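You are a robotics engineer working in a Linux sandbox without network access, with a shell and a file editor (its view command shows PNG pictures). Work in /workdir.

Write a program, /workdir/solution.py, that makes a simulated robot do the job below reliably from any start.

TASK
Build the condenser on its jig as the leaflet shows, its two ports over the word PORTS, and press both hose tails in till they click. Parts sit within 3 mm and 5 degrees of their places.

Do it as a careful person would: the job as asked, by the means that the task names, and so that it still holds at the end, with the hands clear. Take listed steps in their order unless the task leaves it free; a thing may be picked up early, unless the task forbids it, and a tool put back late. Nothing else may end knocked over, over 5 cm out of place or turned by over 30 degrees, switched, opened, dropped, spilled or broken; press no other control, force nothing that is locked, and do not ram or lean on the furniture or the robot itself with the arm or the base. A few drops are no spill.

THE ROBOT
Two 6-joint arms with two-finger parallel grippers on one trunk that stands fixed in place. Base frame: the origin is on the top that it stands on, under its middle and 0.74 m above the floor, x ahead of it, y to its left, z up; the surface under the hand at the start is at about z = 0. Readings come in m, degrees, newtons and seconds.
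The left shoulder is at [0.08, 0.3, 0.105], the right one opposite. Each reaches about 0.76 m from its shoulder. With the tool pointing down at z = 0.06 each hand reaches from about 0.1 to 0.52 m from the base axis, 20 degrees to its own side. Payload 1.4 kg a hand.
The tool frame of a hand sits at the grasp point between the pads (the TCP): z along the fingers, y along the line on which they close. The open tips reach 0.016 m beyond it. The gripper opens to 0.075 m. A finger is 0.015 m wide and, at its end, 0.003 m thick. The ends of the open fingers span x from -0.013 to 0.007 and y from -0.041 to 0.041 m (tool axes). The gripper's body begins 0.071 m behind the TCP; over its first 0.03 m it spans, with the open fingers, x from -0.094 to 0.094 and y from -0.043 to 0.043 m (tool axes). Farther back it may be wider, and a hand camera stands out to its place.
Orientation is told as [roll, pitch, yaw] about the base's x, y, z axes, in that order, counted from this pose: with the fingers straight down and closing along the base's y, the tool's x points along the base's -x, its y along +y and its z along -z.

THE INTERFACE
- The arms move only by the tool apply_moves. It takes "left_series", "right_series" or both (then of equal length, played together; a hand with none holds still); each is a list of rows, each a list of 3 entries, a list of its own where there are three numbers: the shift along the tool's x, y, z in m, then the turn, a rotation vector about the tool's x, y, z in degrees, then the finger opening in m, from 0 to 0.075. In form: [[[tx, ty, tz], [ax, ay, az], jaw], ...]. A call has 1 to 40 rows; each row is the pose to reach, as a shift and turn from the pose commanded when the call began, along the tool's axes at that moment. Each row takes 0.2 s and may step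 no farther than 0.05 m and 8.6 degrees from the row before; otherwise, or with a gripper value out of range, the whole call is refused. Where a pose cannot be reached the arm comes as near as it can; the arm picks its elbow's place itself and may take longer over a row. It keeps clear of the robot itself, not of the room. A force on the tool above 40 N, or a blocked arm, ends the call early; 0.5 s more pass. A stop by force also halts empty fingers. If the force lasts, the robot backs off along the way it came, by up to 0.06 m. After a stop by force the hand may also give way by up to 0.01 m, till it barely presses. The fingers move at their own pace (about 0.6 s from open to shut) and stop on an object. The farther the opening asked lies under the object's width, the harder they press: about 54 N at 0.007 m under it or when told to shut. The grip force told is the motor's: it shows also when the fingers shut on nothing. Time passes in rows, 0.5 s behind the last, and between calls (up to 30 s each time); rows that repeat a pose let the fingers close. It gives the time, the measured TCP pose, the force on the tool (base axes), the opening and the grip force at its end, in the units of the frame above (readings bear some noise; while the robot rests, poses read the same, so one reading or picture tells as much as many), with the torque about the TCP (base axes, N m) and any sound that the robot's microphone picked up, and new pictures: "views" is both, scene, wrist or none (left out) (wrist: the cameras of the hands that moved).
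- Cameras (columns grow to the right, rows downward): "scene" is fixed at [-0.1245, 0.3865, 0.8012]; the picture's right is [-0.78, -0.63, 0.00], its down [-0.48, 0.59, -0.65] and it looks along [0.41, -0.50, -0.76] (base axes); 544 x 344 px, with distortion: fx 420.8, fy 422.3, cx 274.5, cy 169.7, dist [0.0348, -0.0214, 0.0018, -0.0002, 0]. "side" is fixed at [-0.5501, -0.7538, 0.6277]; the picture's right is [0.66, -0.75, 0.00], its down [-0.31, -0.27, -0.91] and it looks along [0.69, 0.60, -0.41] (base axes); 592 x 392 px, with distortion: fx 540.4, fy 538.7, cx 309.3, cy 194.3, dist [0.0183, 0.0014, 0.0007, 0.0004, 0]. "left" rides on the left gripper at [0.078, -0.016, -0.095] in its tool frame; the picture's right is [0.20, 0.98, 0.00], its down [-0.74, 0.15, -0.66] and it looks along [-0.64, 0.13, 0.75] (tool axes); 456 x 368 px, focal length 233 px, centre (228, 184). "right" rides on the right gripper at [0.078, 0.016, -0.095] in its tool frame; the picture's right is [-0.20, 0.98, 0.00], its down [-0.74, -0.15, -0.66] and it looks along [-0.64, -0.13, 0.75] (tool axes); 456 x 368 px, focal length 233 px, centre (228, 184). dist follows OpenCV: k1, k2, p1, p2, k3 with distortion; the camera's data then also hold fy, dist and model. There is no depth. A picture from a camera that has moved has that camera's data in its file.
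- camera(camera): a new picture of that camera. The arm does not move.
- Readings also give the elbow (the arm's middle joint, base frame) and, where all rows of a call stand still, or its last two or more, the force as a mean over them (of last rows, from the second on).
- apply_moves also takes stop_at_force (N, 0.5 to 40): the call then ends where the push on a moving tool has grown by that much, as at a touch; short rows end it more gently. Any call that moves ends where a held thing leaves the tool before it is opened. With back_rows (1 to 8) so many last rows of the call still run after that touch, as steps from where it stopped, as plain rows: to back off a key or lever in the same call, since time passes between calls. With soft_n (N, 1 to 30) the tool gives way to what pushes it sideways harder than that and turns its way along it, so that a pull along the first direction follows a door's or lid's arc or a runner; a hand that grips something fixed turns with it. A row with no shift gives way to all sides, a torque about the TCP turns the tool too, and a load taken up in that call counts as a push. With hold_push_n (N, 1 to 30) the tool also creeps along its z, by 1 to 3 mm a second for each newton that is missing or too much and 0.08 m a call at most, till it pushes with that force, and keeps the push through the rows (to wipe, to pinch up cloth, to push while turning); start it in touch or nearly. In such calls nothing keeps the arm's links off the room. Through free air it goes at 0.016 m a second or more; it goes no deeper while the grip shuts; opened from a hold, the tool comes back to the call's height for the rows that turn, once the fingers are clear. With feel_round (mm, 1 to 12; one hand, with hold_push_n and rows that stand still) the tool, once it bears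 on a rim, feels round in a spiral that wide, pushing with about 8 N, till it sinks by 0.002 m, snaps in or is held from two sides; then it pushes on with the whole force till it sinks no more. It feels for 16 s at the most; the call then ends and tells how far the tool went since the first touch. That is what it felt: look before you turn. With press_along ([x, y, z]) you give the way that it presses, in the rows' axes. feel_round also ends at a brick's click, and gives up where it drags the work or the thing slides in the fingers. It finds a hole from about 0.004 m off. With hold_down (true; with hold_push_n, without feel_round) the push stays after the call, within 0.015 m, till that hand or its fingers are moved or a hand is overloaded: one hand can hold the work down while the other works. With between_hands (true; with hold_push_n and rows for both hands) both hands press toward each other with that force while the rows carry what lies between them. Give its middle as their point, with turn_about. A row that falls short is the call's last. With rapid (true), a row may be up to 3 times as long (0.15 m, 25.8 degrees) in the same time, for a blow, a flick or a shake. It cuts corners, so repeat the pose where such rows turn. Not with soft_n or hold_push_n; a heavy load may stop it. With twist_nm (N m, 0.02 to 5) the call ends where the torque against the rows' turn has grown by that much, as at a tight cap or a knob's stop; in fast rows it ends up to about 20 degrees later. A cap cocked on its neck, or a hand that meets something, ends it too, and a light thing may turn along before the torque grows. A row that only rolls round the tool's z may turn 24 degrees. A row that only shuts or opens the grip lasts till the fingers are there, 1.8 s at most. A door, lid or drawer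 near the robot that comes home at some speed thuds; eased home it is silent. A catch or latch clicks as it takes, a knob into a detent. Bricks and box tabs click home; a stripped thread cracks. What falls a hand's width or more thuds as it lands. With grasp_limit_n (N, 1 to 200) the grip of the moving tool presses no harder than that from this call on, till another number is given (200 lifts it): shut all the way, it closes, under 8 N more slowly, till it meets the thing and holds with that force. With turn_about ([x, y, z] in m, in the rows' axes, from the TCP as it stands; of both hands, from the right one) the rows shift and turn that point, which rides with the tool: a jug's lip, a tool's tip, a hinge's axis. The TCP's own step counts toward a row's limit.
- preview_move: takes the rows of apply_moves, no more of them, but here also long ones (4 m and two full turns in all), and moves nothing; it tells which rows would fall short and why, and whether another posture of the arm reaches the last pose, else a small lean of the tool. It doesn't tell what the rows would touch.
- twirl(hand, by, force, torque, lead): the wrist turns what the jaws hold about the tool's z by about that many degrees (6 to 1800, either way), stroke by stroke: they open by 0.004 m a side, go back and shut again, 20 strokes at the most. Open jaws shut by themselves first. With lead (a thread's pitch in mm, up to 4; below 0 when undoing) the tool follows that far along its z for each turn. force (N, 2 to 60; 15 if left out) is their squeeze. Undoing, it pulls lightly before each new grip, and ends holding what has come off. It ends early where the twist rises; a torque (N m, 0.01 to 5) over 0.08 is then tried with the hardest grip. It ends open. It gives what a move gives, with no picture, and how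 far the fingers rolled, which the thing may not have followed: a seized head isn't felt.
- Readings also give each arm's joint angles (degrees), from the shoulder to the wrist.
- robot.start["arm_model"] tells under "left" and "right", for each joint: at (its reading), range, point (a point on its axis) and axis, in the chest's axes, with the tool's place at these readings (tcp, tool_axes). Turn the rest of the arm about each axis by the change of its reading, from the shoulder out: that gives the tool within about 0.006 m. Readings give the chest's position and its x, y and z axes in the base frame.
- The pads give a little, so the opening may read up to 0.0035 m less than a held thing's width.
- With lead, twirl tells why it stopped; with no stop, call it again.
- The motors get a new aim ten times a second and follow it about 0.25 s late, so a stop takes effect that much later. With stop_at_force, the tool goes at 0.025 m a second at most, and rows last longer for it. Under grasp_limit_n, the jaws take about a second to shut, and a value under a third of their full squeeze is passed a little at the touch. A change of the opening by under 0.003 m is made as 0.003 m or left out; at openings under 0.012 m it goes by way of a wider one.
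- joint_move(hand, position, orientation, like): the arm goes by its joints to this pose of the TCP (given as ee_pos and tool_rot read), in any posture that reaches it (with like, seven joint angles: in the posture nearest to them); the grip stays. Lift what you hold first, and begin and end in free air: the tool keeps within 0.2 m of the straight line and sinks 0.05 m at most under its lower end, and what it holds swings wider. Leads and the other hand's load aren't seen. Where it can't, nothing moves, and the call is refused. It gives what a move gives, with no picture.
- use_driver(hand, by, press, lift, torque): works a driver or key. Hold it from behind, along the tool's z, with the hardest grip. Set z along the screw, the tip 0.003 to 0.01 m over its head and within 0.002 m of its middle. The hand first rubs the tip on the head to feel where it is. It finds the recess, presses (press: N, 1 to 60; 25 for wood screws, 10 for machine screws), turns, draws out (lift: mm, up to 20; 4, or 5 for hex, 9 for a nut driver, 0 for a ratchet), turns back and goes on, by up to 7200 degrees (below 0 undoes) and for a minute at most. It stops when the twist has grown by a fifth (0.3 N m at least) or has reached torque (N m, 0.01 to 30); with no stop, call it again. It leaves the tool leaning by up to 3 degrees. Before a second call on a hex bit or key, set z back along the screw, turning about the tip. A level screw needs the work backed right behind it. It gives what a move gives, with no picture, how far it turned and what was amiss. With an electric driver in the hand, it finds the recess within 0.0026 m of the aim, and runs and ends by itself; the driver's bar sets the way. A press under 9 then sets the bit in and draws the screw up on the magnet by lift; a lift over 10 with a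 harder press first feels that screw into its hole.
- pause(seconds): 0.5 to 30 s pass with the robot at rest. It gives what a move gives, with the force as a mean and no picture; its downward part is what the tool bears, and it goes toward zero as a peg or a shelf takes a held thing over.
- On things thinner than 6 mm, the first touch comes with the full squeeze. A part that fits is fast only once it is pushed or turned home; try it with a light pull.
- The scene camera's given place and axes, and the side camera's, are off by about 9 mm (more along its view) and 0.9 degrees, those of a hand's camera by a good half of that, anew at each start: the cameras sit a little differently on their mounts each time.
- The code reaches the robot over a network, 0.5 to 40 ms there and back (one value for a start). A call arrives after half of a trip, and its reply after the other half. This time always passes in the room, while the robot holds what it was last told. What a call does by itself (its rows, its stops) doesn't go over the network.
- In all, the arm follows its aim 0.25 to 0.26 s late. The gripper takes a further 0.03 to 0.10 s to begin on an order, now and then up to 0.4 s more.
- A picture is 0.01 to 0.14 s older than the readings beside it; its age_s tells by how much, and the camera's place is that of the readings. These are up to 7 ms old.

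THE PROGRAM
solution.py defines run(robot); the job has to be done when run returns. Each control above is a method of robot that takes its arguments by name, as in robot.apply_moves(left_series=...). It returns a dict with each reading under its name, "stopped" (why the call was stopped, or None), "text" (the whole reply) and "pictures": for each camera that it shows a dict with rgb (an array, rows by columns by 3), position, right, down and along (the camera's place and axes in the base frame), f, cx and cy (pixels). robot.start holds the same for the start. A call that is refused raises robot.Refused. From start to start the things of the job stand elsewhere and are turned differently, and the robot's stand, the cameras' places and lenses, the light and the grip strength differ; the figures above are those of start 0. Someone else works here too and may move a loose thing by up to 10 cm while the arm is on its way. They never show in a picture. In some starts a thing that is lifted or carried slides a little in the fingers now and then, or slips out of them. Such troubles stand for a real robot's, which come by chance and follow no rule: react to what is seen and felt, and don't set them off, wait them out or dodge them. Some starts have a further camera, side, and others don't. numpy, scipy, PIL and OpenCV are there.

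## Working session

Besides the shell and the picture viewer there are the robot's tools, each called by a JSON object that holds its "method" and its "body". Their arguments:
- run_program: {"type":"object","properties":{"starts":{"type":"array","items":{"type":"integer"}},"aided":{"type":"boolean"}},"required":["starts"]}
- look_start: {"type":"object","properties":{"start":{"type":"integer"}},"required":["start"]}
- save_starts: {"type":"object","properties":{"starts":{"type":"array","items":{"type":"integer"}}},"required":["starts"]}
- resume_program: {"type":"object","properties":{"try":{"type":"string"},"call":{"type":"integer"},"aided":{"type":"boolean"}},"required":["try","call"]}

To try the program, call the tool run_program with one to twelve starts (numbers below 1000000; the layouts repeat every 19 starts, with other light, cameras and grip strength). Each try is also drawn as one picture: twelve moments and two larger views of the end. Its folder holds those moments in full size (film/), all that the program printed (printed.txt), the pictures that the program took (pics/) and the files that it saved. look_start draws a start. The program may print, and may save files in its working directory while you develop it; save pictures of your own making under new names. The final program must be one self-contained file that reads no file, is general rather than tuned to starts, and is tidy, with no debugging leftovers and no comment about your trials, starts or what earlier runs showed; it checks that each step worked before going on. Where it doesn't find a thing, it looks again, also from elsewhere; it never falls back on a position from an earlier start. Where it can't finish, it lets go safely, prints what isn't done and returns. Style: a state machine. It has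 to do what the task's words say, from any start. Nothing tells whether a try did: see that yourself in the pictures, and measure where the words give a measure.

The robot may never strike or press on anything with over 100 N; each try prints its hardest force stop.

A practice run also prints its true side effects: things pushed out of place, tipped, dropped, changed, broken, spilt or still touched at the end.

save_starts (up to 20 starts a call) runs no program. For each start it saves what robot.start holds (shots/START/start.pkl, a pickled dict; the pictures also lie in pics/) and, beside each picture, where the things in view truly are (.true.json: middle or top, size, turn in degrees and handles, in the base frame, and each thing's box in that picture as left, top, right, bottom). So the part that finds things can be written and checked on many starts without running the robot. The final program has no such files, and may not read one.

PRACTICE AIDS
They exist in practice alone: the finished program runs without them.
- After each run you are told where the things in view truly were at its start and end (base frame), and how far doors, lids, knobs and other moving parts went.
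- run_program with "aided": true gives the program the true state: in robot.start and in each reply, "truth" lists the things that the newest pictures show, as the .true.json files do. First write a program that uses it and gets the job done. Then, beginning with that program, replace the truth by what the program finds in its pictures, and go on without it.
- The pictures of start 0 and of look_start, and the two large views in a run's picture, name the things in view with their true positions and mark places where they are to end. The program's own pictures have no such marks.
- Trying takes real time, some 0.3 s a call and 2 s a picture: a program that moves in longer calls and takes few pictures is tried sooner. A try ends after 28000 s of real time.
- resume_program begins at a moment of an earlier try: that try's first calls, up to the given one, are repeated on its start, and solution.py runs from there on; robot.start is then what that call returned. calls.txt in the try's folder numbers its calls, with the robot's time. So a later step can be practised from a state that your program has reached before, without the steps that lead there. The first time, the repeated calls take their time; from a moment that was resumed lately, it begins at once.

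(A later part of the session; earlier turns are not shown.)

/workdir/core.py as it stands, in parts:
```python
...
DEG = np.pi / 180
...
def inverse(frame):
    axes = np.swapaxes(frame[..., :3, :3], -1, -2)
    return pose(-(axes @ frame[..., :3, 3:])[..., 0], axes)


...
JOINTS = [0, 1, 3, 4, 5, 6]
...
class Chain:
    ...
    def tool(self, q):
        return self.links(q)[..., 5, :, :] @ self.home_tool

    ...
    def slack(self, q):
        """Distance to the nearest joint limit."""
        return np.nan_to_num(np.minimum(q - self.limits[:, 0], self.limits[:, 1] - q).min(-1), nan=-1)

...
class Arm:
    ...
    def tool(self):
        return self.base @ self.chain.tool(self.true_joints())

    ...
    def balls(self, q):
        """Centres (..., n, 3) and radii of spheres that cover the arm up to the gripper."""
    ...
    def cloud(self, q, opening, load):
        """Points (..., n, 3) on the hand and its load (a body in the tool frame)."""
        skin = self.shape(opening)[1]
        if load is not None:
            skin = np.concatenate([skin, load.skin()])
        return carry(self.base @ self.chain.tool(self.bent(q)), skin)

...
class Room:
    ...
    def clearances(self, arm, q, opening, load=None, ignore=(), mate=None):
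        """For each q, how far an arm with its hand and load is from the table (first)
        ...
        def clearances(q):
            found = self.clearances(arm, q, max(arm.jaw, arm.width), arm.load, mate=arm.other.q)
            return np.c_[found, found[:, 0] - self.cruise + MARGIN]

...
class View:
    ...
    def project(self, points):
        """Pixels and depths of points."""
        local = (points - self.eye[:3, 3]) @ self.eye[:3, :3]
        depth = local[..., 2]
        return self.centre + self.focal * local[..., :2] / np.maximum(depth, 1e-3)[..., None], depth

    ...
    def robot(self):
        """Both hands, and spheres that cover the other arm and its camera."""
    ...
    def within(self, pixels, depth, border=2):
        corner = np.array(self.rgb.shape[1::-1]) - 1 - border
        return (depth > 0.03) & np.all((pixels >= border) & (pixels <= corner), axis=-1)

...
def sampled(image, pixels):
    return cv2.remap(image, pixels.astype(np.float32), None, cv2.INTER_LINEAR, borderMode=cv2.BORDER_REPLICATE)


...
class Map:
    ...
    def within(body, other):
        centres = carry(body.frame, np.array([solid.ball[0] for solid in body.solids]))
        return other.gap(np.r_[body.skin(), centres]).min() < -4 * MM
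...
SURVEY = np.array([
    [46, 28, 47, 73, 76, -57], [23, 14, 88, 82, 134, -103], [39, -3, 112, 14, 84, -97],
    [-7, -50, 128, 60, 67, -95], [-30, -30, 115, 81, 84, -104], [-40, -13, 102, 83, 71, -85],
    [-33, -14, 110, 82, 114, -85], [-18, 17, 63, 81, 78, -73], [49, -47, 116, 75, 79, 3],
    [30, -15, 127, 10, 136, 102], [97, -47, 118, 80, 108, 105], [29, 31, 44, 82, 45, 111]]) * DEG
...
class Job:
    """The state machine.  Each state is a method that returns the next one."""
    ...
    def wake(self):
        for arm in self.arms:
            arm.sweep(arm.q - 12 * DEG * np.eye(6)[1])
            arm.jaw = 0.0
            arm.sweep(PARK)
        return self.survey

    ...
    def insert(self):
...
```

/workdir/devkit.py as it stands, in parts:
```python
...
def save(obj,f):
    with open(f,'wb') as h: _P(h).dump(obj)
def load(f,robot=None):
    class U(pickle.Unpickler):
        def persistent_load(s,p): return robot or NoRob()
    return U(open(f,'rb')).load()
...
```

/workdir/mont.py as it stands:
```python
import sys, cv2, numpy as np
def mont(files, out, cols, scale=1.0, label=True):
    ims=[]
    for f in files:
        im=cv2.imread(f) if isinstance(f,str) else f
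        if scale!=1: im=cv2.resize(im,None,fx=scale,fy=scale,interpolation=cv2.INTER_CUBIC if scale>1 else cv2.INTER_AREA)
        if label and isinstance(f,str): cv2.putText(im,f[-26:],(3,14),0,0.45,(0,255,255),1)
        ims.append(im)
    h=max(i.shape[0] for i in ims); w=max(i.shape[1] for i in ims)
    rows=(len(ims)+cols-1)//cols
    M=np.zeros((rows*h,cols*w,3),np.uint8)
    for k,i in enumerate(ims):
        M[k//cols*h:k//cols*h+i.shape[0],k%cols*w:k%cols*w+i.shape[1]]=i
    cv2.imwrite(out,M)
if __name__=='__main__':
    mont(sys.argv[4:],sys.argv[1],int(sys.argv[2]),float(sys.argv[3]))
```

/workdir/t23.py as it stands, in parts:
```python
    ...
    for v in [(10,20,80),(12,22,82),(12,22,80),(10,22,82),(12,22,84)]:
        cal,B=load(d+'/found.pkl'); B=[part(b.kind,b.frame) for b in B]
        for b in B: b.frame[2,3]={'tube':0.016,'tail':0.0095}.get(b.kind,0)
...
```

```bash
cd /workdir && cat > t32.py <<'E'
import pickle,sys,numpy as np
d=sys.argv[1]; c=pickle.load(open(f'runs/{d}/calls.pkl','rb')); off=int(sys.argv[2])
for n in map(int,sys.argv[3:]):
    name,kw,o=c[n-1-off]
    side=[k for k in kw if 'series' in k][0][:-7]
    t=o['text']; print(n,side,len(kw[side+'_series']),o['stopped'],o[side+'_ee_pos'],o[side+'_tool_rot'],o[side+'_joint angles'],o[side+'_force'],o[side+'_grip_width'])
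    print('   ',[l for l in t.split('\n') if not l.startswith(('left_','right_','time_s','chest'))])
E
python3 t32.py 028_start6 0 370 371 435 599 600;python3 t32.py 028_start7 0 498 499; python3 t32.py 028_start3 0 505 506; sed -n 318,340p runs/028_start3/log.txt | cut -c1-150;  sed -n 228,234p runs/028_start6/log.txt | cut -c1-150
```

```text
370 right 2 None [0.2111, -0.3253, 0.0425] [2.6, -40.1, 38.7] [-37.9, -35.2, 0.0, 150.3, 57.1, 50.5, -74.7] [0.1, 1.3, -1.0] 0.0462
    ["right joints allow a turn about the tool's z of: [20.0, -40.0]"]
371 right 6 None [0.214, -0.3241, 0.039] [2.4, -40.1, 38.8] [-36.6, -35.1, 0.0, 151.1, 55.0, 50.7, -73.1] [-0.3, 0.1, 0.4] 0.0462
    ["right hand out of reach, approached as far as the arm can: row 1 (row 1: the arm would meet the robot's body; short by 0.004 m and 0.0 degrees)", "right joints allow a turn about the tool's z of: [0.0, -40.0]"]
435 right 6 None [0.2093, -0.3226, 0.0396] [3.5, -39.4, 38.5] [-37.0, -34.9, 0.0, 150.7, 56.9, 51.0, -74.2] [-0.3, -0.1, 0.2] 0.0456
    ["right hand out of reach, approached as far as the arm can: row 1 (row 1: the arm would meet the robot's body; short by 0.005 m and 1.0 degrees)", "right joints allow a turn about the tool's z of: [0.0, -40.0]"]
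599 left 1 None [0.1437, 0.5115, 0.2033] [6.9, 25.1, -47.7] [-39.3, -19.9, 0.0, 111.1, 82.5, 115.2, -89.9] [0.8, 1.4, -0.7] 0.0
    ["left joints allow a turn about the tool's z of: [20.0, -230.0]"]
600 left 11 stopped in row 11 (left hand): the arm was blocked (hand on something outside); the commanded pose is now the measured one [0.3194, 0.5016, 0.2278] [8.3, -7.9, -30.4] [-32.7, 11.4, 0.0, 67.6, 90.0, 86.8, -62.2] [0.8, -0.4, -0.1] 0.0
    ["left joints allow a turn about the tool's z of: [50.0, 0.0]", 'the left forearm leant on something, up to 14 N', 'stops so far: 1', 'stopped in row 11 (left hand): the arm was blocked (hand on something outside); the commanded pose is now the measured one']
498 right 3 None [0.1539, -0.2251, 0.0913] [6.5, -11.7, -6.8] [28.5, -40.8, 0.0, 137.9, 69.6, 91.3, 34.5] [-0.6, -0.9, 0.5] 0.0465
    ["right joints allow a turn about the tool's z of: [50.0, -30.0]"]
499 right 3 None [0.1442, -0.2386, 0.0725] [2.9, -9.8, -6.0] [27.6, -41.1, 0.0, 142.0, 69.3, 93.0, 33.1] [0.4, 1.2, 0.5] 0.0465
    ["right hand out of reach, approached as far as the arm can: row 3 (row 3: the arm would meet the robot's body; short by 0.008 m and 1.0 degrees)", "right joints allow a turn about the tool's z of: [0.0, -20.0]"]
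505 left 5 None [0.3103, -0.1401, 0.107] [79.6, -0.6, -177.3] [54.5, 20.9, 0.0, 134.6, -53.3, 57.7, -96.1] [-20.5, -0.1, -0.3] 0.0205
    ["left joints allow a turn about the tool's z of: [20.0, -210.0]"]
506 left 5 stopped in row 5 (left hand): the arm was blocked; the commanded pose is now the measured one [0.3036, -0.1404, 0.1075] [80.1, -1.9, 179.8] [54.0, 20.8, 0.0, 134.8, -53.3, 54.1, -95.4] [-2.0, 0.5, 0.4] 0.0205
    ["left joints allow a turn about the tool's z of: [20.0, -210.0]", 'heard: snap', 'stops so far: 1', 'stopped in row 5 (left hand): the arm was blocked; the commanded pose is now the measured one']
  stir 0 1 -> [-0.71 1.32 4.37 0.79 -0.04 0] [-0.8 1.5 -2.2]
  stir 0 1 -> [-0.27 1.26 3.42 0.5 -0.13 0] [-1 0.6 1.6]
  push 6 [-4.5 0.6 0.4] [-2.73 -0.39 -3.24 -1.3 0.56 0] False
  push 9 [-7.5 0.8 0.4] [-2.65 -0.65 -4.63 -1.7 0.55 0] False
  push 12 [-11.3 0 0.1] [-2.75 -1.39 -6.07 -1.9 0.55 0] False
  push 15 [-13.2 0 0.4] [-2.8 -1.95 -7.34 -2.3 0.45 0] False
  push 18 [-15.9 -1.2 0.1] [-3.02 -2.3 -8.88 -2.5 0.55 0] False
  push 21 [-20.5 -0.1 -0.3] [-2.52 -2.95 -10.35 -2.8 0.55 0] False
!! drive 506 stopped in row 5 (left hand): the arm was blocked; the commanded pose is now the measured one time_s: 935.5 left_ee_pos: [0.3036, -0.1404
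  push 24 [-2 0.5 0.4] [-2.91 -2.3 -2.88 0.11 -0.71 0] True
> straighten 507 1301
  held ([0.32 90] [0.41 64]) (0.38 0.42 0.37 0.48 0.48 0.39 0.45 0.48) [1.78 -0.16 -2.46 -0.04 -1.16 -0.11] [0.38 -1.52 0.38 -0.02 0.88 -0.64]
  miss [-0.42 1.39 0.64 -0.16 1.1 0]
  aside 2.32
  held ([0.32 105] [0.35 63]) (0.39 0.4 0.38 0.32 0.31 0.3 0.37 0.35) [-1.12 0.01 1.07 0.05 3.5 -0.1] [0.01 -1.74 0.9 0.09 1 -1.34]
  miss [-1.82 -0.33 0.09 -3.44 2.29 0]
  aside 0.42
> release 512 1317
  withdraw [0 1 0] 40 25
> verify 514 1325
  seated [0.37 189] [-0.86 -1.82 3.03 -0.57 0.85 1.02]
> choose 516 1328
the upper collar right (22 -33) 3 True
the lower hose tail right (7 -48) 2.7 True
> reach 360 953
  route 1 3
  seen [0.61 109] [0.98 -0.73 1.8 -0.01 -0.01 -0.21]
  seen [0.59 124] [-0.18 -0.63 0.47 0.03 0.06 0.16]
!! drive 371 None time_s: 695.3 left_ee_pos: [0.3798, 0.2961, 0.2365] left_tool_rot: [-0.8, -30.0, 0.4] left_force: [0.1, 0.7, -0.2] left_wrist_torque
** trouble: the right arm was stopped
```

View /workdir/runs/028_start6/film.png

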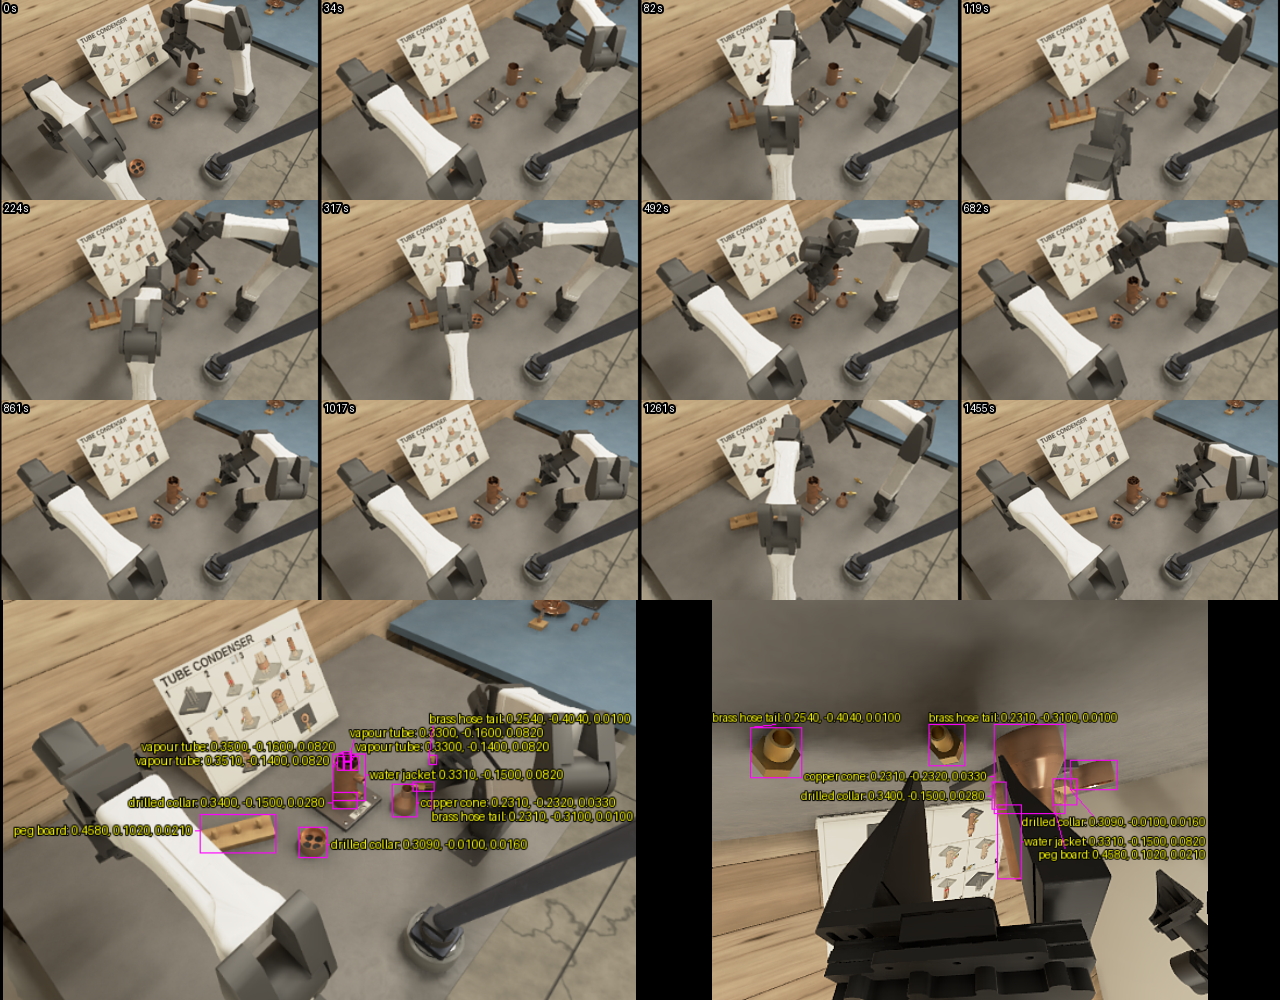

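```bash
cd /workdir && python3 t32.py 028_start6 0 596 597 598 601 602; ls shots/6/pics runs/028_start6/ runs/028_start6/pics | head -40
```

```text
596 left 7 None [0.2481, 0.4424, 0.1816] [5.1, -21.5, -42.7] [-41.5, -12.2, 0.0, 101.7, 82.8, 69.2, -81.8] [0.8, -0.2, -0.6] 0.0
    ["left joints allow a turn about the tool's z of: [30.0, -220.0]"]
597 left 1 None [0.2479, 0.4426, 0.1816] [5.1, -21.5, -42.6] [-41.6, -12.2, 0.0, 101.7, 82.8, 69.2, -81.8] [-0.6, 0.2, -0.4] 0.0
    ["left joints allow a turn about the tool's z of: [30.0, -220.0]"]
598 left 11 None [0.1438, 0.5114, 0.2033] [6.9, 25.1, -47.8] [-39.2, -19.9, 0.0, 111.1, 82.6, 115.2, -89.9] [1.0, 1.3, 0.6] 0.0
    ["left joints allow a turn about the tool's z of: [20.0, -230.0]"]
601 left 10 None [0.3812, 0.3036, 0.2376] [1.0, -30.7, -2.3] [-0.5, -3.5, 0.0, 84.4, 68.4, 89.6, -2.5] [0.9, 0.7, 0.3] 0.0
    ["left joints allow a turn about the tool's z of: [120.0, -120.0]", 'stops so far: 1']
602 right 21 None [0.4607, -0.0106, 0.2567] [-30.4, -24.0, 106.6] [37.3, 28.8, 0.0, 44.5, 69.6, 81.4, -59.8] [-1.6, -1.4, -1.0] 0.0
    ["right joints allow a turn about the tool's z of: [30.0, -50.0]", 'stops so far: 1']
runs/028_start6/:
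calls.pkl
calls.txt
film
film.png
fit
log.txt
pics
printed.txt
solution.py
st

runs/028_start6/pics:
000_left.json
000_left.png
000_right.json
000_right.png
000_scene.json
000_scene.png
000_side.json
000_side.png
007_right.json
007_right.png
012_right.json
012_right.png
016_right.json
016_right.png
018_right.json
018_right.png
021_right.json
021_right.png
024_right.json
024_right.png
027_right.json
027_right.png
030_right.json
030_right.png
033_right.json
033_right.png
036_right.json
```

```bash
cd /workdir && ls runs/028_start6/pics | grep png | tr '\n' ' ' | cut -c1-100; ls runs/028_start6/pics/59*left.png runs/028_start6/pics/6*left.png; python3 mont.py v/a.png 2 1.2 runs/028_start6/pics/000_side.png runs/028_start6/pics/000_scene.png runs/028_start6/pics/599_left.png runs/028_start6/pics/597_left.png
```

```text
000_left.png 000_right.png 000_scene.png 000_side.png 007_right.png 012_right.png 016_right.png 018_
runs/028_start6/pics/591_left.png
runs/028_start6/pics/593_left.png
runs/028_start6/pics/595_left.png
runs/028_start6/pics/598_left.png
runs/028_start6/pics/601_left.png
runs/028_start6/pics/604_left.png
runs/028_start6/pics/645_left.png
runs/028_start6/pics/647_left.png
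runs/028_start6/pics/650_left.png
runs/028_start6/pics/652_left.png
runs/028_start6/pics/654_left.png
runs/028_start6/pics/656_left.png
runs/028_start6/pics/658_left.png
runs/028_start6/pics/691_left.png
runs/028_start6/pics/693_left.png
runs/028_start6/pics/696_left.png
runs/028_start6/pics/698_left.png[ WARN:0@0.066] global loadsave.cpp:275 findDecoder imread_('runs/028_start6/pics/599_left.png'): can't open/read file: check file path/integrity
Traceback (most recent call last):
  File "/workdir/mont.py", line 16, in <module>
    mont(sys.argv[4:],sys.argv[1],int(sys.argv[2]),float(sys.argv[3]))
    ~~~~^^^^^^^^^^^^^^^^^^^^^^^^^^^^^^^^^^^^^^^^^^^^^^^^^^^^^^^^^^^^^^
  File "/workdir/mont.py", line 6, in mont
    if scale!=1: im=cv2.resize(im,None,fx=scale,fy=scale,interpolation=cv2.INTER_CUBIC if scale>1 else cv2.INTER_AREA)
                    ~~~~~~~~~~^^^^^^^^^^^^^^^^^^^^^^^^^^^^^^^^^^^^^^^^^^^^^^^^^^^^^^^^^^^^^^^^^^^^^^^^^^^^^^^^^^^^^^^^
cv2.error: OpenCV(4.12.0) /io/opencv/modules/imgproc/src/resize.cpp:4208: error: (-215:Assertion failed) !ssize.empty() in function 'resize'
```

View /workdir/v/a.png

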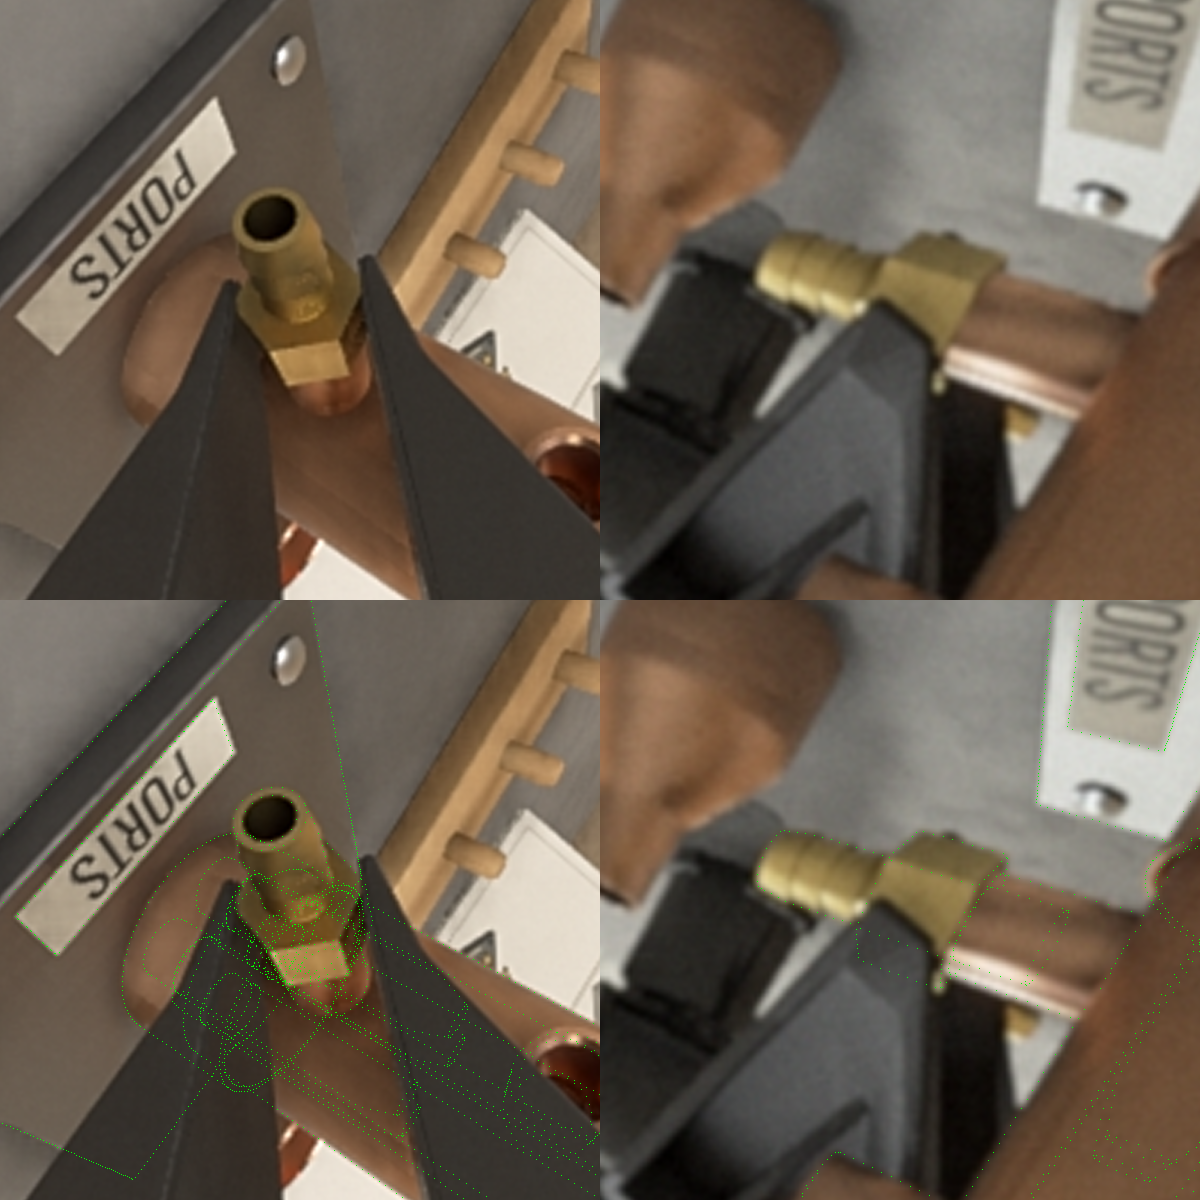

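```bash
cd /workdir && python3 mont.py v/a.png 2 1.0 runs/028_start6/pics/000_side.png runs/028_start6/pics/000_scene.png runs/028_start6/pics/598_left.png runs/028_start6/pics/601_left.png && echo ok; python3 t32.py 028_start6 0 59 60 61 62 63 | grep -v allow
```

```text
ok
59 left 10 None [0.0512, 0.1311, 0.2102] [-32.8, -8.3, 15.0] [97.3, -46.9, 0.0, 118.5, 79.6, 108.5, 105.0] [0.8, -1.5, 0.2] 0.0
60 left 1 None [0.0511, 0.1312, 0.2104] [-32.9, -8.3, 14.9] [97.3, -47.0, 0.0, 118.5, 79.6, 108.5, 105.0] [0.0, 0.5, -0.3] 0.0
61 left 8 None [0.0657, 0.0797, 0.3285] [-36.6, 19.7, 27.7] [68.7, -34.7, 0.0, 94.7, 80.5, 78.3, 107.2] [-0.4, -0.1, -1.3] 0.0
62 left 18 None [0.384, -0.047, 0.3116] [-11.7, 47.9, 66.9] [29.1, 30.5, 0.0, 44.0, 82.7, 45.4, 110.6] [-2.1, -0.1, 0.0] 0.0
63 left 1 None [0.384, -0.047, 0.3116] [-11.7, 47.9, 66.8] [29.1, 30.4, 0.0, 44.0, 82.7, 45.4, 110.6] [-1.2, 0.9, -1.0] 0.0
```

View /workdir/v/a.png

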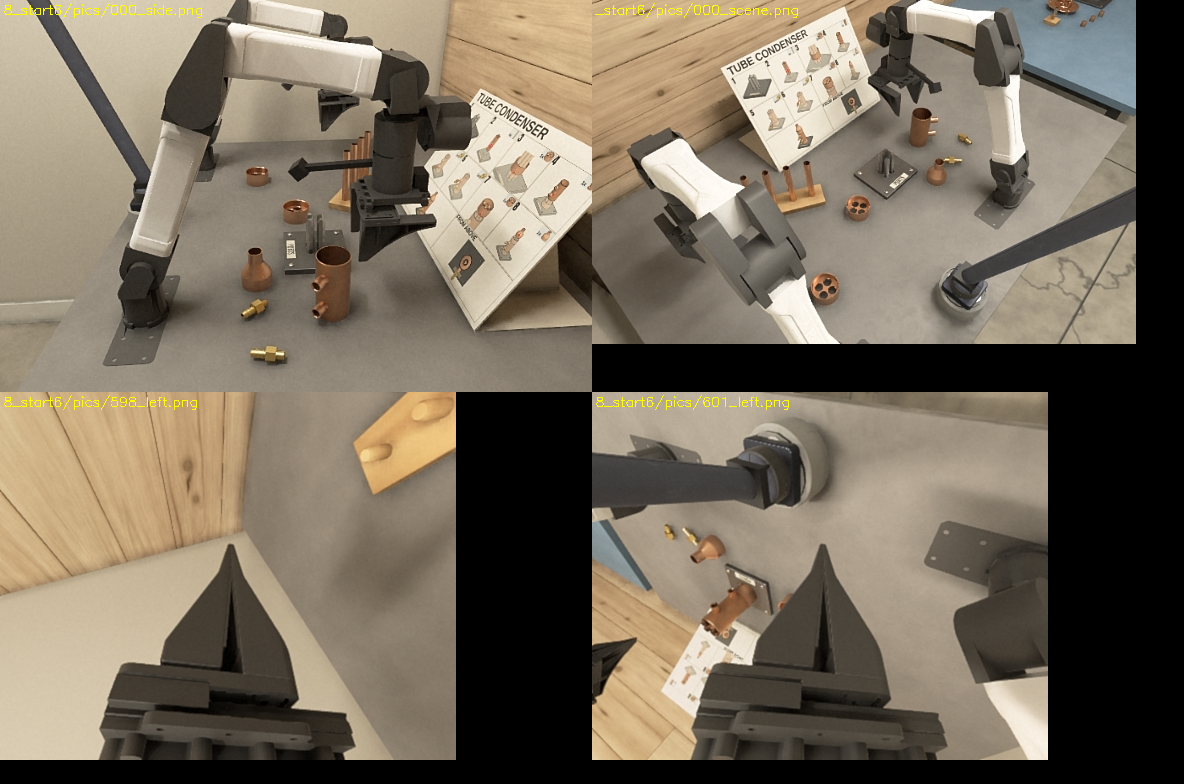

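```bash
cd /workdir && ls runs/009_start0 && cat > t33.py <<'E'
from devkit import *
ims=[]
xs=np.arange(-0.15,0.95,0.005); ys=np.arange(0.8,-0.8,-0.005)
P=np.dstack(np.meshgrid(xs,ys,[0.0],indexing='ij'))[::-1]
for s in range(19):
    d=f'runs/009_start{s}' if s<10 else f'runs/010_start{s}'
    o=load(d+'/found.pkl')
    if s==0: print([type(x) for x in o])
    views=[x for x in o if isinstance(x,list) and isinstance(x[0],View)][0]
    acc=[];
    for v in views:
        px,z=v.project(P); ok=v.within(px,z)&(sampled(v.hidden,px)==0)
        c=sampled(v.rgb,px).astype(float); c[~ok]=np.nan; acc.append(c)
    im=np.nan_to_num(np.nanmedian(acc,0)).astype(np.uint8)[...,::-1].copy()
    for y in (0.5,0.6,-0.5,-0.6): im[::4,int((0.8-y)/0.005)]=(0,0,255)
    for x in (0,0.7,0.8): im[len(xs)-1-int((x+0.15)/0.005),::4]=(0,0,255)
    cv2.putText(im,str(s),(5,20),0,0.7,(0,255,255),2); ims.append(im)
ims.append(0*ims[0])
cv2.imwrite('v/a.png',np.vstack([np.hstack(ims[i:i+4]) for i in range(0,20,4)]))
E
python3 t33.py 2>&1 | grep -v -i warn | tail -5
```

```text
cal.pkl
calls.txt
film
film.png
found.pkl
pics
printed.txt
solution.py
survey.pkl
Traceback (most recent call last):
  File "/workdir/t33.py", line 9, in <module>
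    views=[x for x in o if isinstance(x,list) and isinstance(x[0],View)][0]
          ~~~~~~~~~~~~~~~~~~~~~~~~~~~~~~~~~~~~~~~~~~~~~~~~~~~~~~~~~~~~~~^^^
IndexError: list index out of range
```

```bash
cd /workdir && python3 - <<'E'
from devkit import *
for f in ('found','cal'):
    o=load(f'runs/009_start0/{f}.pkl'); print(type(o), [type(x) for x in o] if isinstance(o,(list,tuple)) else o.__dict__.keys())
E
```

```text
<class 'tuple'> [<class 'core.Calibration'>, <class 'list'>]
<class 'core.Calibration'> dict_keys(['arms', 'views', 'spread', 'values', 'root', 'plays'])
```

```bash
cd /workdir && sed -i 's/    views=\[x for x.*/    views=o[0].views/; /if s==0: print/d' t33.py && python3 t33.py 2>&1 | grep -v -i -E "warn|nanmedian" | tail -5; echo done
```

```text
done
```

View /workdir/v/a.png

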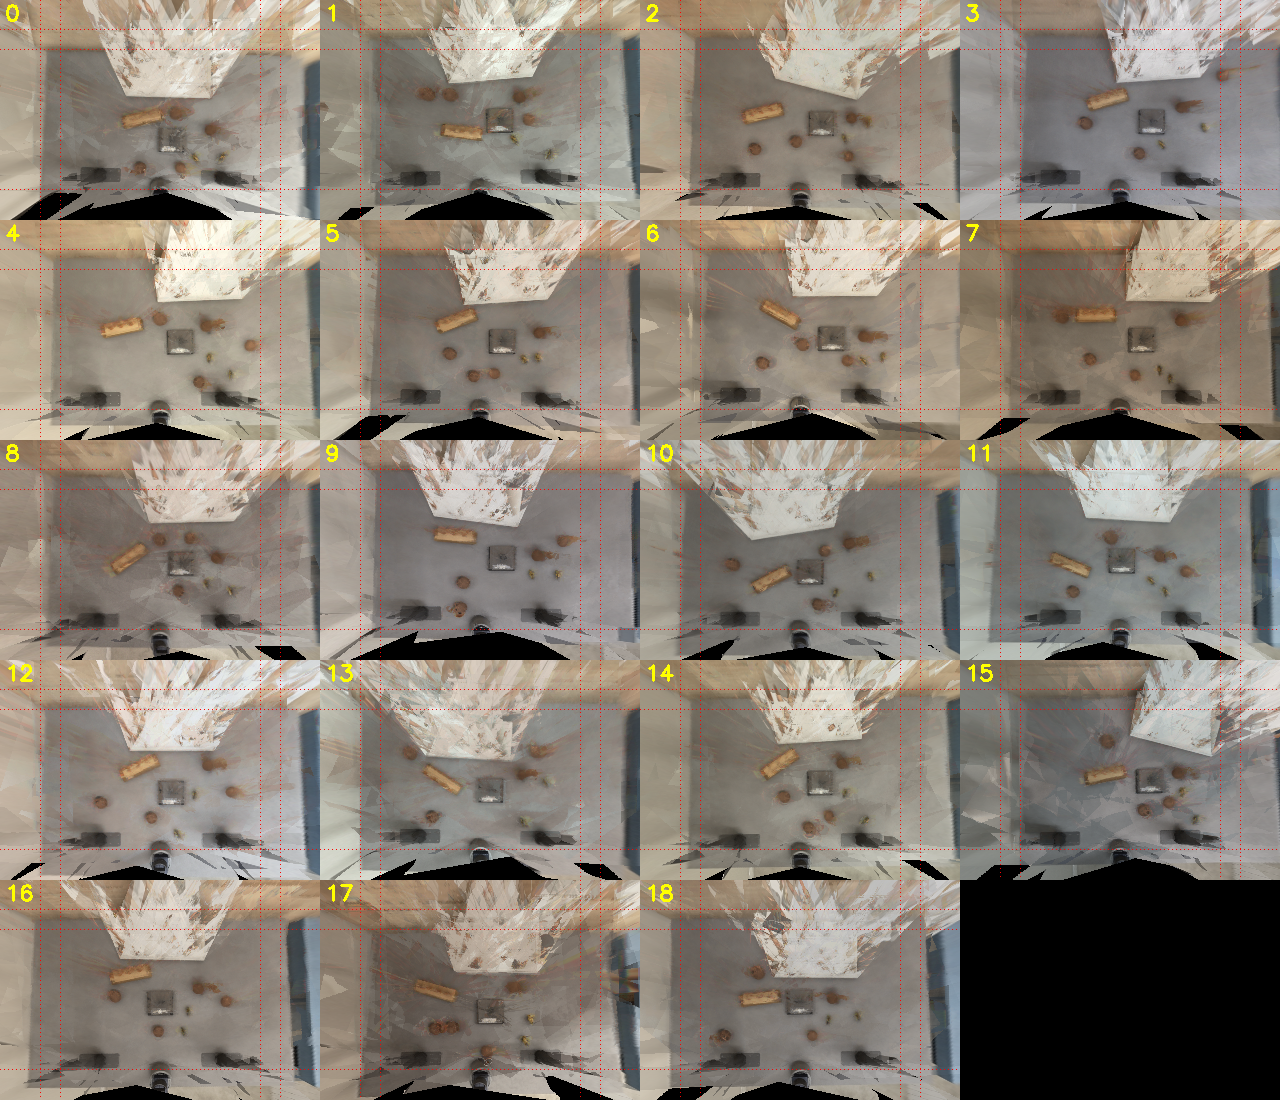

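```bash
cd /workdir && cat > t34.py <<'E'
from devkit import *
job,name,n=load('runs/028_start6/st/0004_survey.pkl')
R,L=job.arms
def ext(a,q):
    c,r=a.balls(q[None]); cl=a.cloud(q[None],0,None)[0]
    return np.r_[(c[0,:,1]+r).max(),cl[:,1].max(),(c[0,:,0]+r).max(),cl[:,0].max()]
print('contact',ext(L,np.array([-32.7,11.4,67.6,90,86.8,-62.2])*DEG)*1000)
for q in SURVEY: print(np.round(q/DEG),ext(L,q)*1000,'R',ext(R,q)*1000)
import glob
for s in range(1,10):
    c=pickle.load(open(f'runs/028_start{s}/calls.pkl','rb'))
    e=np.array([ext(L,np.array(o['left_joint angles'])[JOINTS]*DEG) for _,_,o in c]); e2=np.array([ext(R,np.array(o['right_joint angles'])[JOINTS]*DEG) for _,_,o in c])
    print(s,e.max(0)*1000,e2.max(0)[2:]*1000,[ (i+1,l) for i,(_,_,o) in enumerate(c) for l in o['text'].split('\n') if 'leant' in l or 'bump' in l or 'touch' in l])
E
python3 t34.py; grep -l -i "leant" runs/*/calls.txt runs/*/printed.txt 2>/dev/null | head
```

```text
contact [548.24 542.53 423.29 409.42]
[ 46.  28.  47.  73.  76. -57.] [335.59  99.32 423.96 416.74] R [ 75.39 104.09 423.98 416.68]
[  23.   14.   88.   82.  134. -103.] [342.15 318.4  467.42 452.43] R [-102.92 -176.29  467.39  451.34]
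[ 39.  -3. 112.  14.  84. -97.] [344.8  171.64 382.2  453.31] R [-23.52  19.14 382.08 451.96]
[ -7. -50. 128.  60.  67. -95.] [359.44 433.69 244.06 285.34] R [-227.72 -224.95  244.02  285.22]
[ -30.  -30.  115.   81.   84. -104.] [446.13 516.3  282.37 264.11] R [-191.23 -315.19  282.32  264.05]
[-40. -13. 102.  83.  71. -85.] [522.13 525.98 316.69 318.89] R [-222.41 -356.82  316.63  317.96]
[-33. -14. 110.  82. 114. -85.] [491.38 537.57 332.05 281.6 ] R [-226.6  -381.79  331.99  281.59]
[-18.  17.  63.  81.  78. -73.] [470.73 521.6  498.27 492.93] R [-256.17 -334.05  498.24  491.76]
[ 49. -47. 116.  75.  79.   3.] [497.14 289.38 187.61 196.67] R [-159.55 -127.19  187.62  196.69]
[ 30. -15. 127.  10. 136. 102.] [373.44 257.46 381.51 461.3 ] R [-108.14  -46.59  381.43  461.22]
[ 97. -47. 118.  80. 108. 105.] [543.67 232.9  131.08 133.48] R [-127.08 -121.38  131.06  133.58]
[ 29.  31.  44.  82.  45. 111.] [340.27  80.27 512.74 462.57] R [-17.25  65.3  512.74 462.6 ]
1 [541.48 544.1  550.46 492.65] [508.12 487.42] []
2 [542.72 538.51 551.51 536.49] [510.25 490.49] []
3 [542.24 538.56 570.92 542.41] [629.32 641.26] []
4 [546.57 550.26 549.09 524.67] [594.69 533.3 ] []
5 [544.45 547.35 550.17 496.77] [515.88 492.36] []
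6 [549.05 545.09 574.45 551.89] [517.76 516.75] [(600, 'the left forearm leant on something, up to 14 N')]
7 [546.87 550.3  577.65 600.78] [533.01 528.71] []
8 [548.3  538.1  552.42 532.11] [510.53 489.29] []
9 [554.51 563.51 563.92 527.23] [530.92 507.48] []
runs/004_start0/printed.txt
```

```bash
cd /workdir && cat > t35.py <<'E'
from devkit import *
ims=[]
for s in (3,15,6,0):
    d=f'runs/009_start{s}' if s<10 else f'runs/010_start{s}'
    views=[v for v in load(d+'/found.pkl')[0].views if v.arm.side=='left']
    row=[]
    for k in (1,6,9):
        v=views[k]; im=v.rgb[...,::-1].copy()
        for y,c in ((0.5,(0,0,255)),(0.55,(0,255,0)),(0.6,(255,0,0))):
            P=np.c_[np.arange(-0.1,0.8,0.02),np.full(45,y),np.zeros(45)]; px,z=v.project(P)
            for p in px[z>0.03]: cv2.circle(im,tuple(p.round().astype(int).tolist()),1,c,-1)
        row.append(cv2.resize(im,None,fx=0.9,fy=0.9))
    ims.append(np.hstack(row))
cv2.imwrite('v/a.png',np.vstack(ims))
E
python3 t35.py
```

```text
(no output)
```

View /workdir/v/a.png

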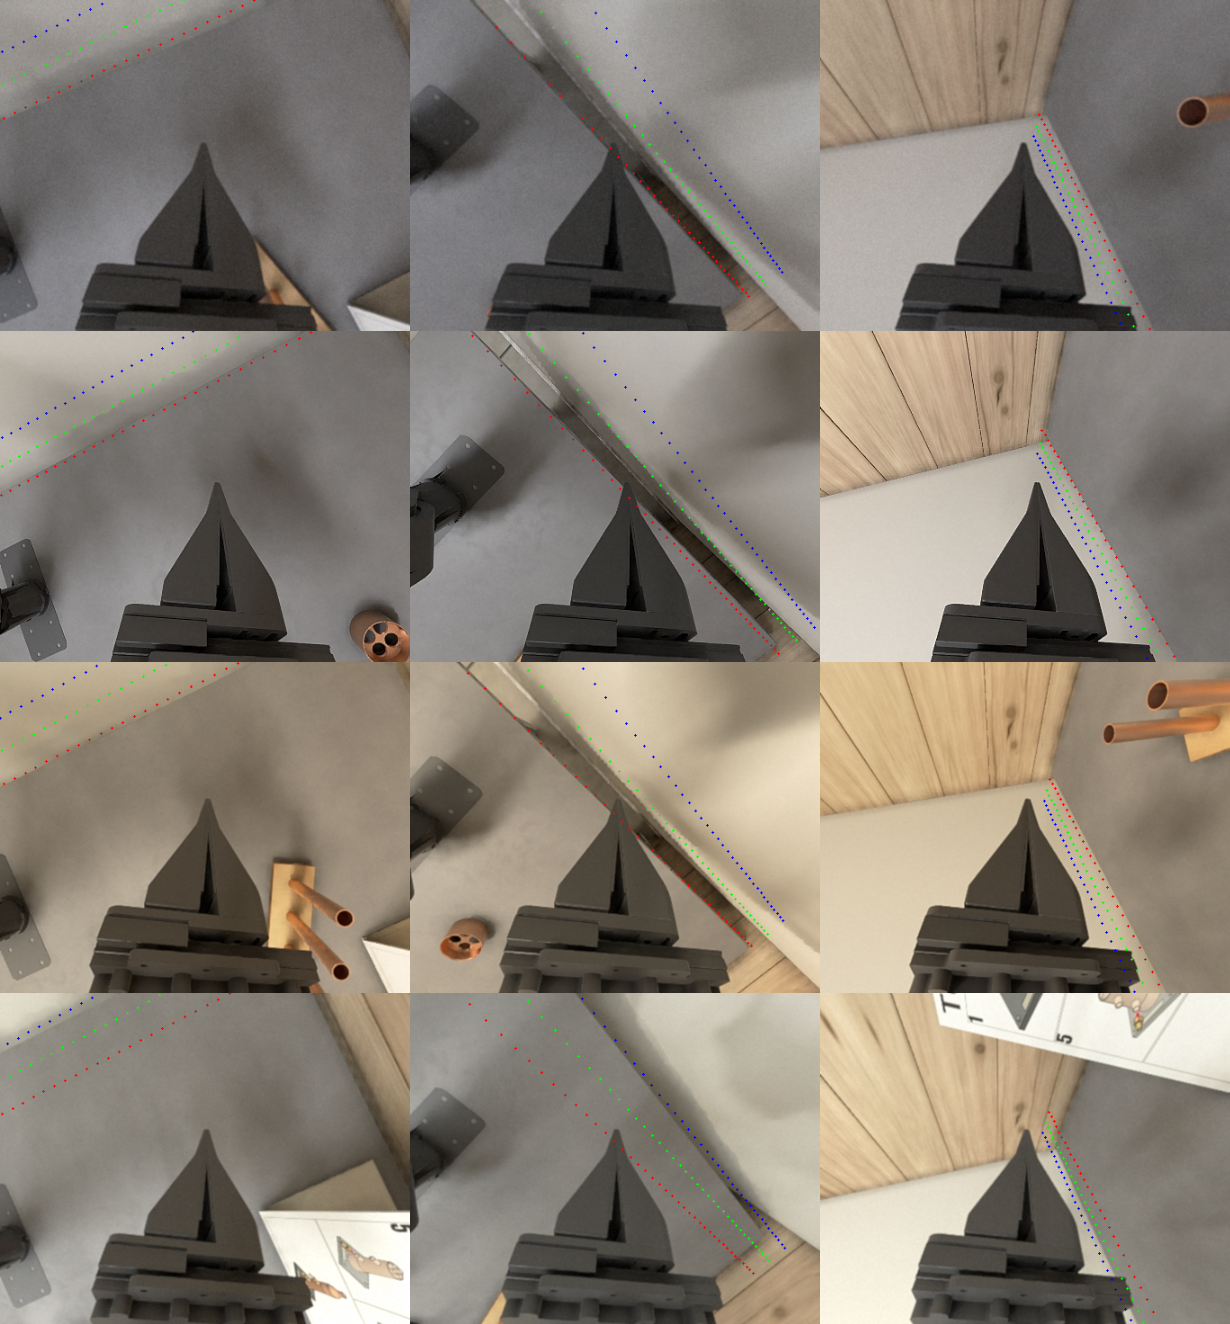

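```bash
cd /workdir && cat > solution.py <<'E'
import os; os.environ['OMP_NUM_THREADS']=os.environ['OPENBLAS_NUM_THREADS']='1'
import sys; sys.path.insert(0,'/workdir')
from devkit import *
def run(robot):
    job=Job(robot); job.wake(); rng=np.random.default_rng(1); out=[]
    t=time.time()
    for arm in job.arms:
        n=0
        while n<450:
            q=rng.uniform([-70,-60,115,-90,0,-180],[110,20,175,90,180,180])*DEG
            if arm.chain.slack(q)<3*DEG: continue
            f=job.room.clearances(arm,q[None],0.045)[0]
            if f[0]<0.002 or min(f[3],f[5],f[6])>0.05 or f.min()<-0.01: continue
            step=inverse(arm.chain.tool(arm.command))@arm.chain.tool(q)
            row=[step[:3,3].tolist(),Rotation.from_matrix(step[:3,:3]).as_rotvec(degrees=True).tolist(),0.045]
            o=robot.preview_move(**{arm.side+'_series':[row]}); n+=1
            out.append((arm.side,q,o['text']))
    save((job,out),'prev.pkl'); print(time.time()-t); print(out[0][2][:600]); print(out[1][2][:600])
E
python3 - <<'E'
import sys; sys.path.insert(0,'/workdir')
from devkit import *
job,name,n=load('/workdir/runs/028_start6/st/0004_survey.pkl'); R,L=job.arms
print(R.chain.limits.T/DEG)
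for q in [(-36.6,-35.1,151.1,55.0,50.7,-73.1),(27.6,-41.1,142,69.3,93,33.1)]:
    print(job.room.clearances(R,np.array([q])*DEG,0.046)[0]*1000)
E
```

```text
[[-148.  -88.    2.  -88.    2. -118.]
 [ 173.  118.  175.   88.  178.  118.]]
[ 20.89 107.25 441.11  35.14 106.21  33.04 462.74 154.   137.94 183.43]
[ 53.37 104.65 486.78   1.17  90.9   10.23 390.   160.66 190.66 220.94]
```

{"method": "run_program", "body": {"starts": [0]}}

```text
start 0: the program ran to its end; ended at 58 s after 904 calls; force stops 0; side effects: none; picture: runs/029_start0/film.png
truly, at the start (base frame, m): vapour tube middle [0.326, 0.166, 0.076], turned -77.0 degrees; vapour tube middle [0.337, 0.119, 0.076], turned -77.0 degrees; vapour tube middle [0.348, 0.072, 0.076], turned -77.0 degrees; vapour tube middle [0.359, 0.026, 0.076], turned -77.0 degrees; drilled collar middle [0.373, -0.068, 0.016], turned 119.0 degrees; drilled collar middle [0.098, 0.101, 0.016], turned -172.0 degrees; water jacket middle [0.286, -0.241, 0.053], turned -86.0 degrees; copper cone middle [0.106, -0.096, 0.033], turned 105.0 degrees; brass hose tail middle [0.154, -0.169, 0.01], turned 27.0 degrees; brass hose tail middle [0.165, -0.301, 0.01], turned -33.0 degrees; peg board middle [0.342, 0.096, 0.021], turned -77.0 degrees; leaflet middle [0.551, -0.027, 0.133], turned -90.0 degrees
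truly, at the end (base frame, m): vapour tube middle [0.326, 0.166, 0.076], turned -77.0 degrees; vapour tube middle [0.337, 0.119, 0.076], turned -77.0 degrees; vapour tube middle [0.348, 0.072, 0.076], turned -77.0 degrees; vapour tube middle [0.359, 0.026, 0.076], turned -77.0 degrees; drilled collar middle [0.373, -0.068, 0.016], turned 119.0 degrees; drilled collar middle [0.098, 0.101, 0.016], turned -172.0 degrees; water jacket middle [0.286, -0.241, 0.053], turned -86.0 degrees; copper cone middle [0.106, -0.096, 0.033], turned 105.0 degrees; brass hose tail middle [0.154, -0.169, 0.01], turned 27.0 degrees; brass hose tail middle [0.165, -0.301, 0.01], turned -33.0 degrees; peg board middle [0.342, 0.096, 0.021], turned -77.0 degrees; leaflet middle [0.551, -0.027, 0.133], turned -90.0 degrees
234.67783999443054
every row is in reach
right hand would fall short: row 1 (row 1: joint 4 at its end (1 is at the shoulder); short by 0.212 m and 41.0 degrees; no clear posture reaches the last pose from here; it does with the tool turned by [13.0, -8.0, -2.0] degrees about the base axes)
```

```bash
cd /workdir && cat > t36.py <<'E'
from devkit import *
import re,collections
job,out=load('runs/029_start0/prev.pkl'); arms={a.side:a for a in job.arms}
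print(collections.Counter(re.sub(r'[-\d.]+','#',t).replace('left','X').replace('right','X')[:230] for _,_,t in out).most_common(14))
E
python3 t36.py
```

```text
Traceback (most recent call last):
  File "/workdir/t36.py", line 3, in <module>
    job,out=load('runs/029_start0/prev.pkl'); arms={a.side:a for a in job.arms}
            ~~~~^^^^^^^^^^^^^^^^^^^^^^^^^^^^
  File "/workdir/devkit.py", line 23, in load
    return U(open(f,'rb')).load()
           ~~~~~~~~~~~~~~~~~~~~^^
AttributeError: Can't get attribute 'Robot' on <module '__main__' from '/workdir/t36.py'>
```

```bash
cd /workdir && sed -i 's/^import re,collections/import re,collections\nclass Robot: pass/' t36.py && python3 t36.py
```

```text
[('every row is in reach', 536), ('X hand would fall short: row # (row #: joint # at its end (# is at the shoulder); short by # m and # degrees; another posture of the arm reaches the last pose)', 134), ("X hand would fall short: row # (row #: the arm would meet the robot's body; short by # m and # degrees; no clear posture reaches the last pose from here; it does with the tool turned by [#, #, #] degrees about the base axes)", 103), ('X hand would fall short: row # (row #: joint # at its end (# is at the shoulder); short by # m and # degrees; no clear posture reaches the last pose from here; it does with the tool turned by [#, #, #] degrees about the base axes)', 74), ("X hand would fall short: row # (row #: the arm would meet the robot's body; short by # m and # degrees; another posture of the arm reaches the last pose)", 23), ('X hand would fall short: row # (row #: joint # at its end (# is at the shoulder); short by # m and # degrees; no clear posture reaches the last pose from here)', 20), ("X hand would fall short: row # (row #: the arm would meet the robot's body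; short by # m and # degrees; no clear posture reaches the last pose from here)", 7), ('X hand would fall short: row # (row #: joint #, # at its end (# is at the shoulder); short by # m and # degrees; no clear posture reaches the last pose from here; it does with the tool turned by [#, #, #] degrees about the base ax', 2), ('X hand would fall short: row # (row #: joint #, # at its end (# is at the shoulder); short by # m and # degrees; another posture of the arm reaches the last pose)', 1)]
```

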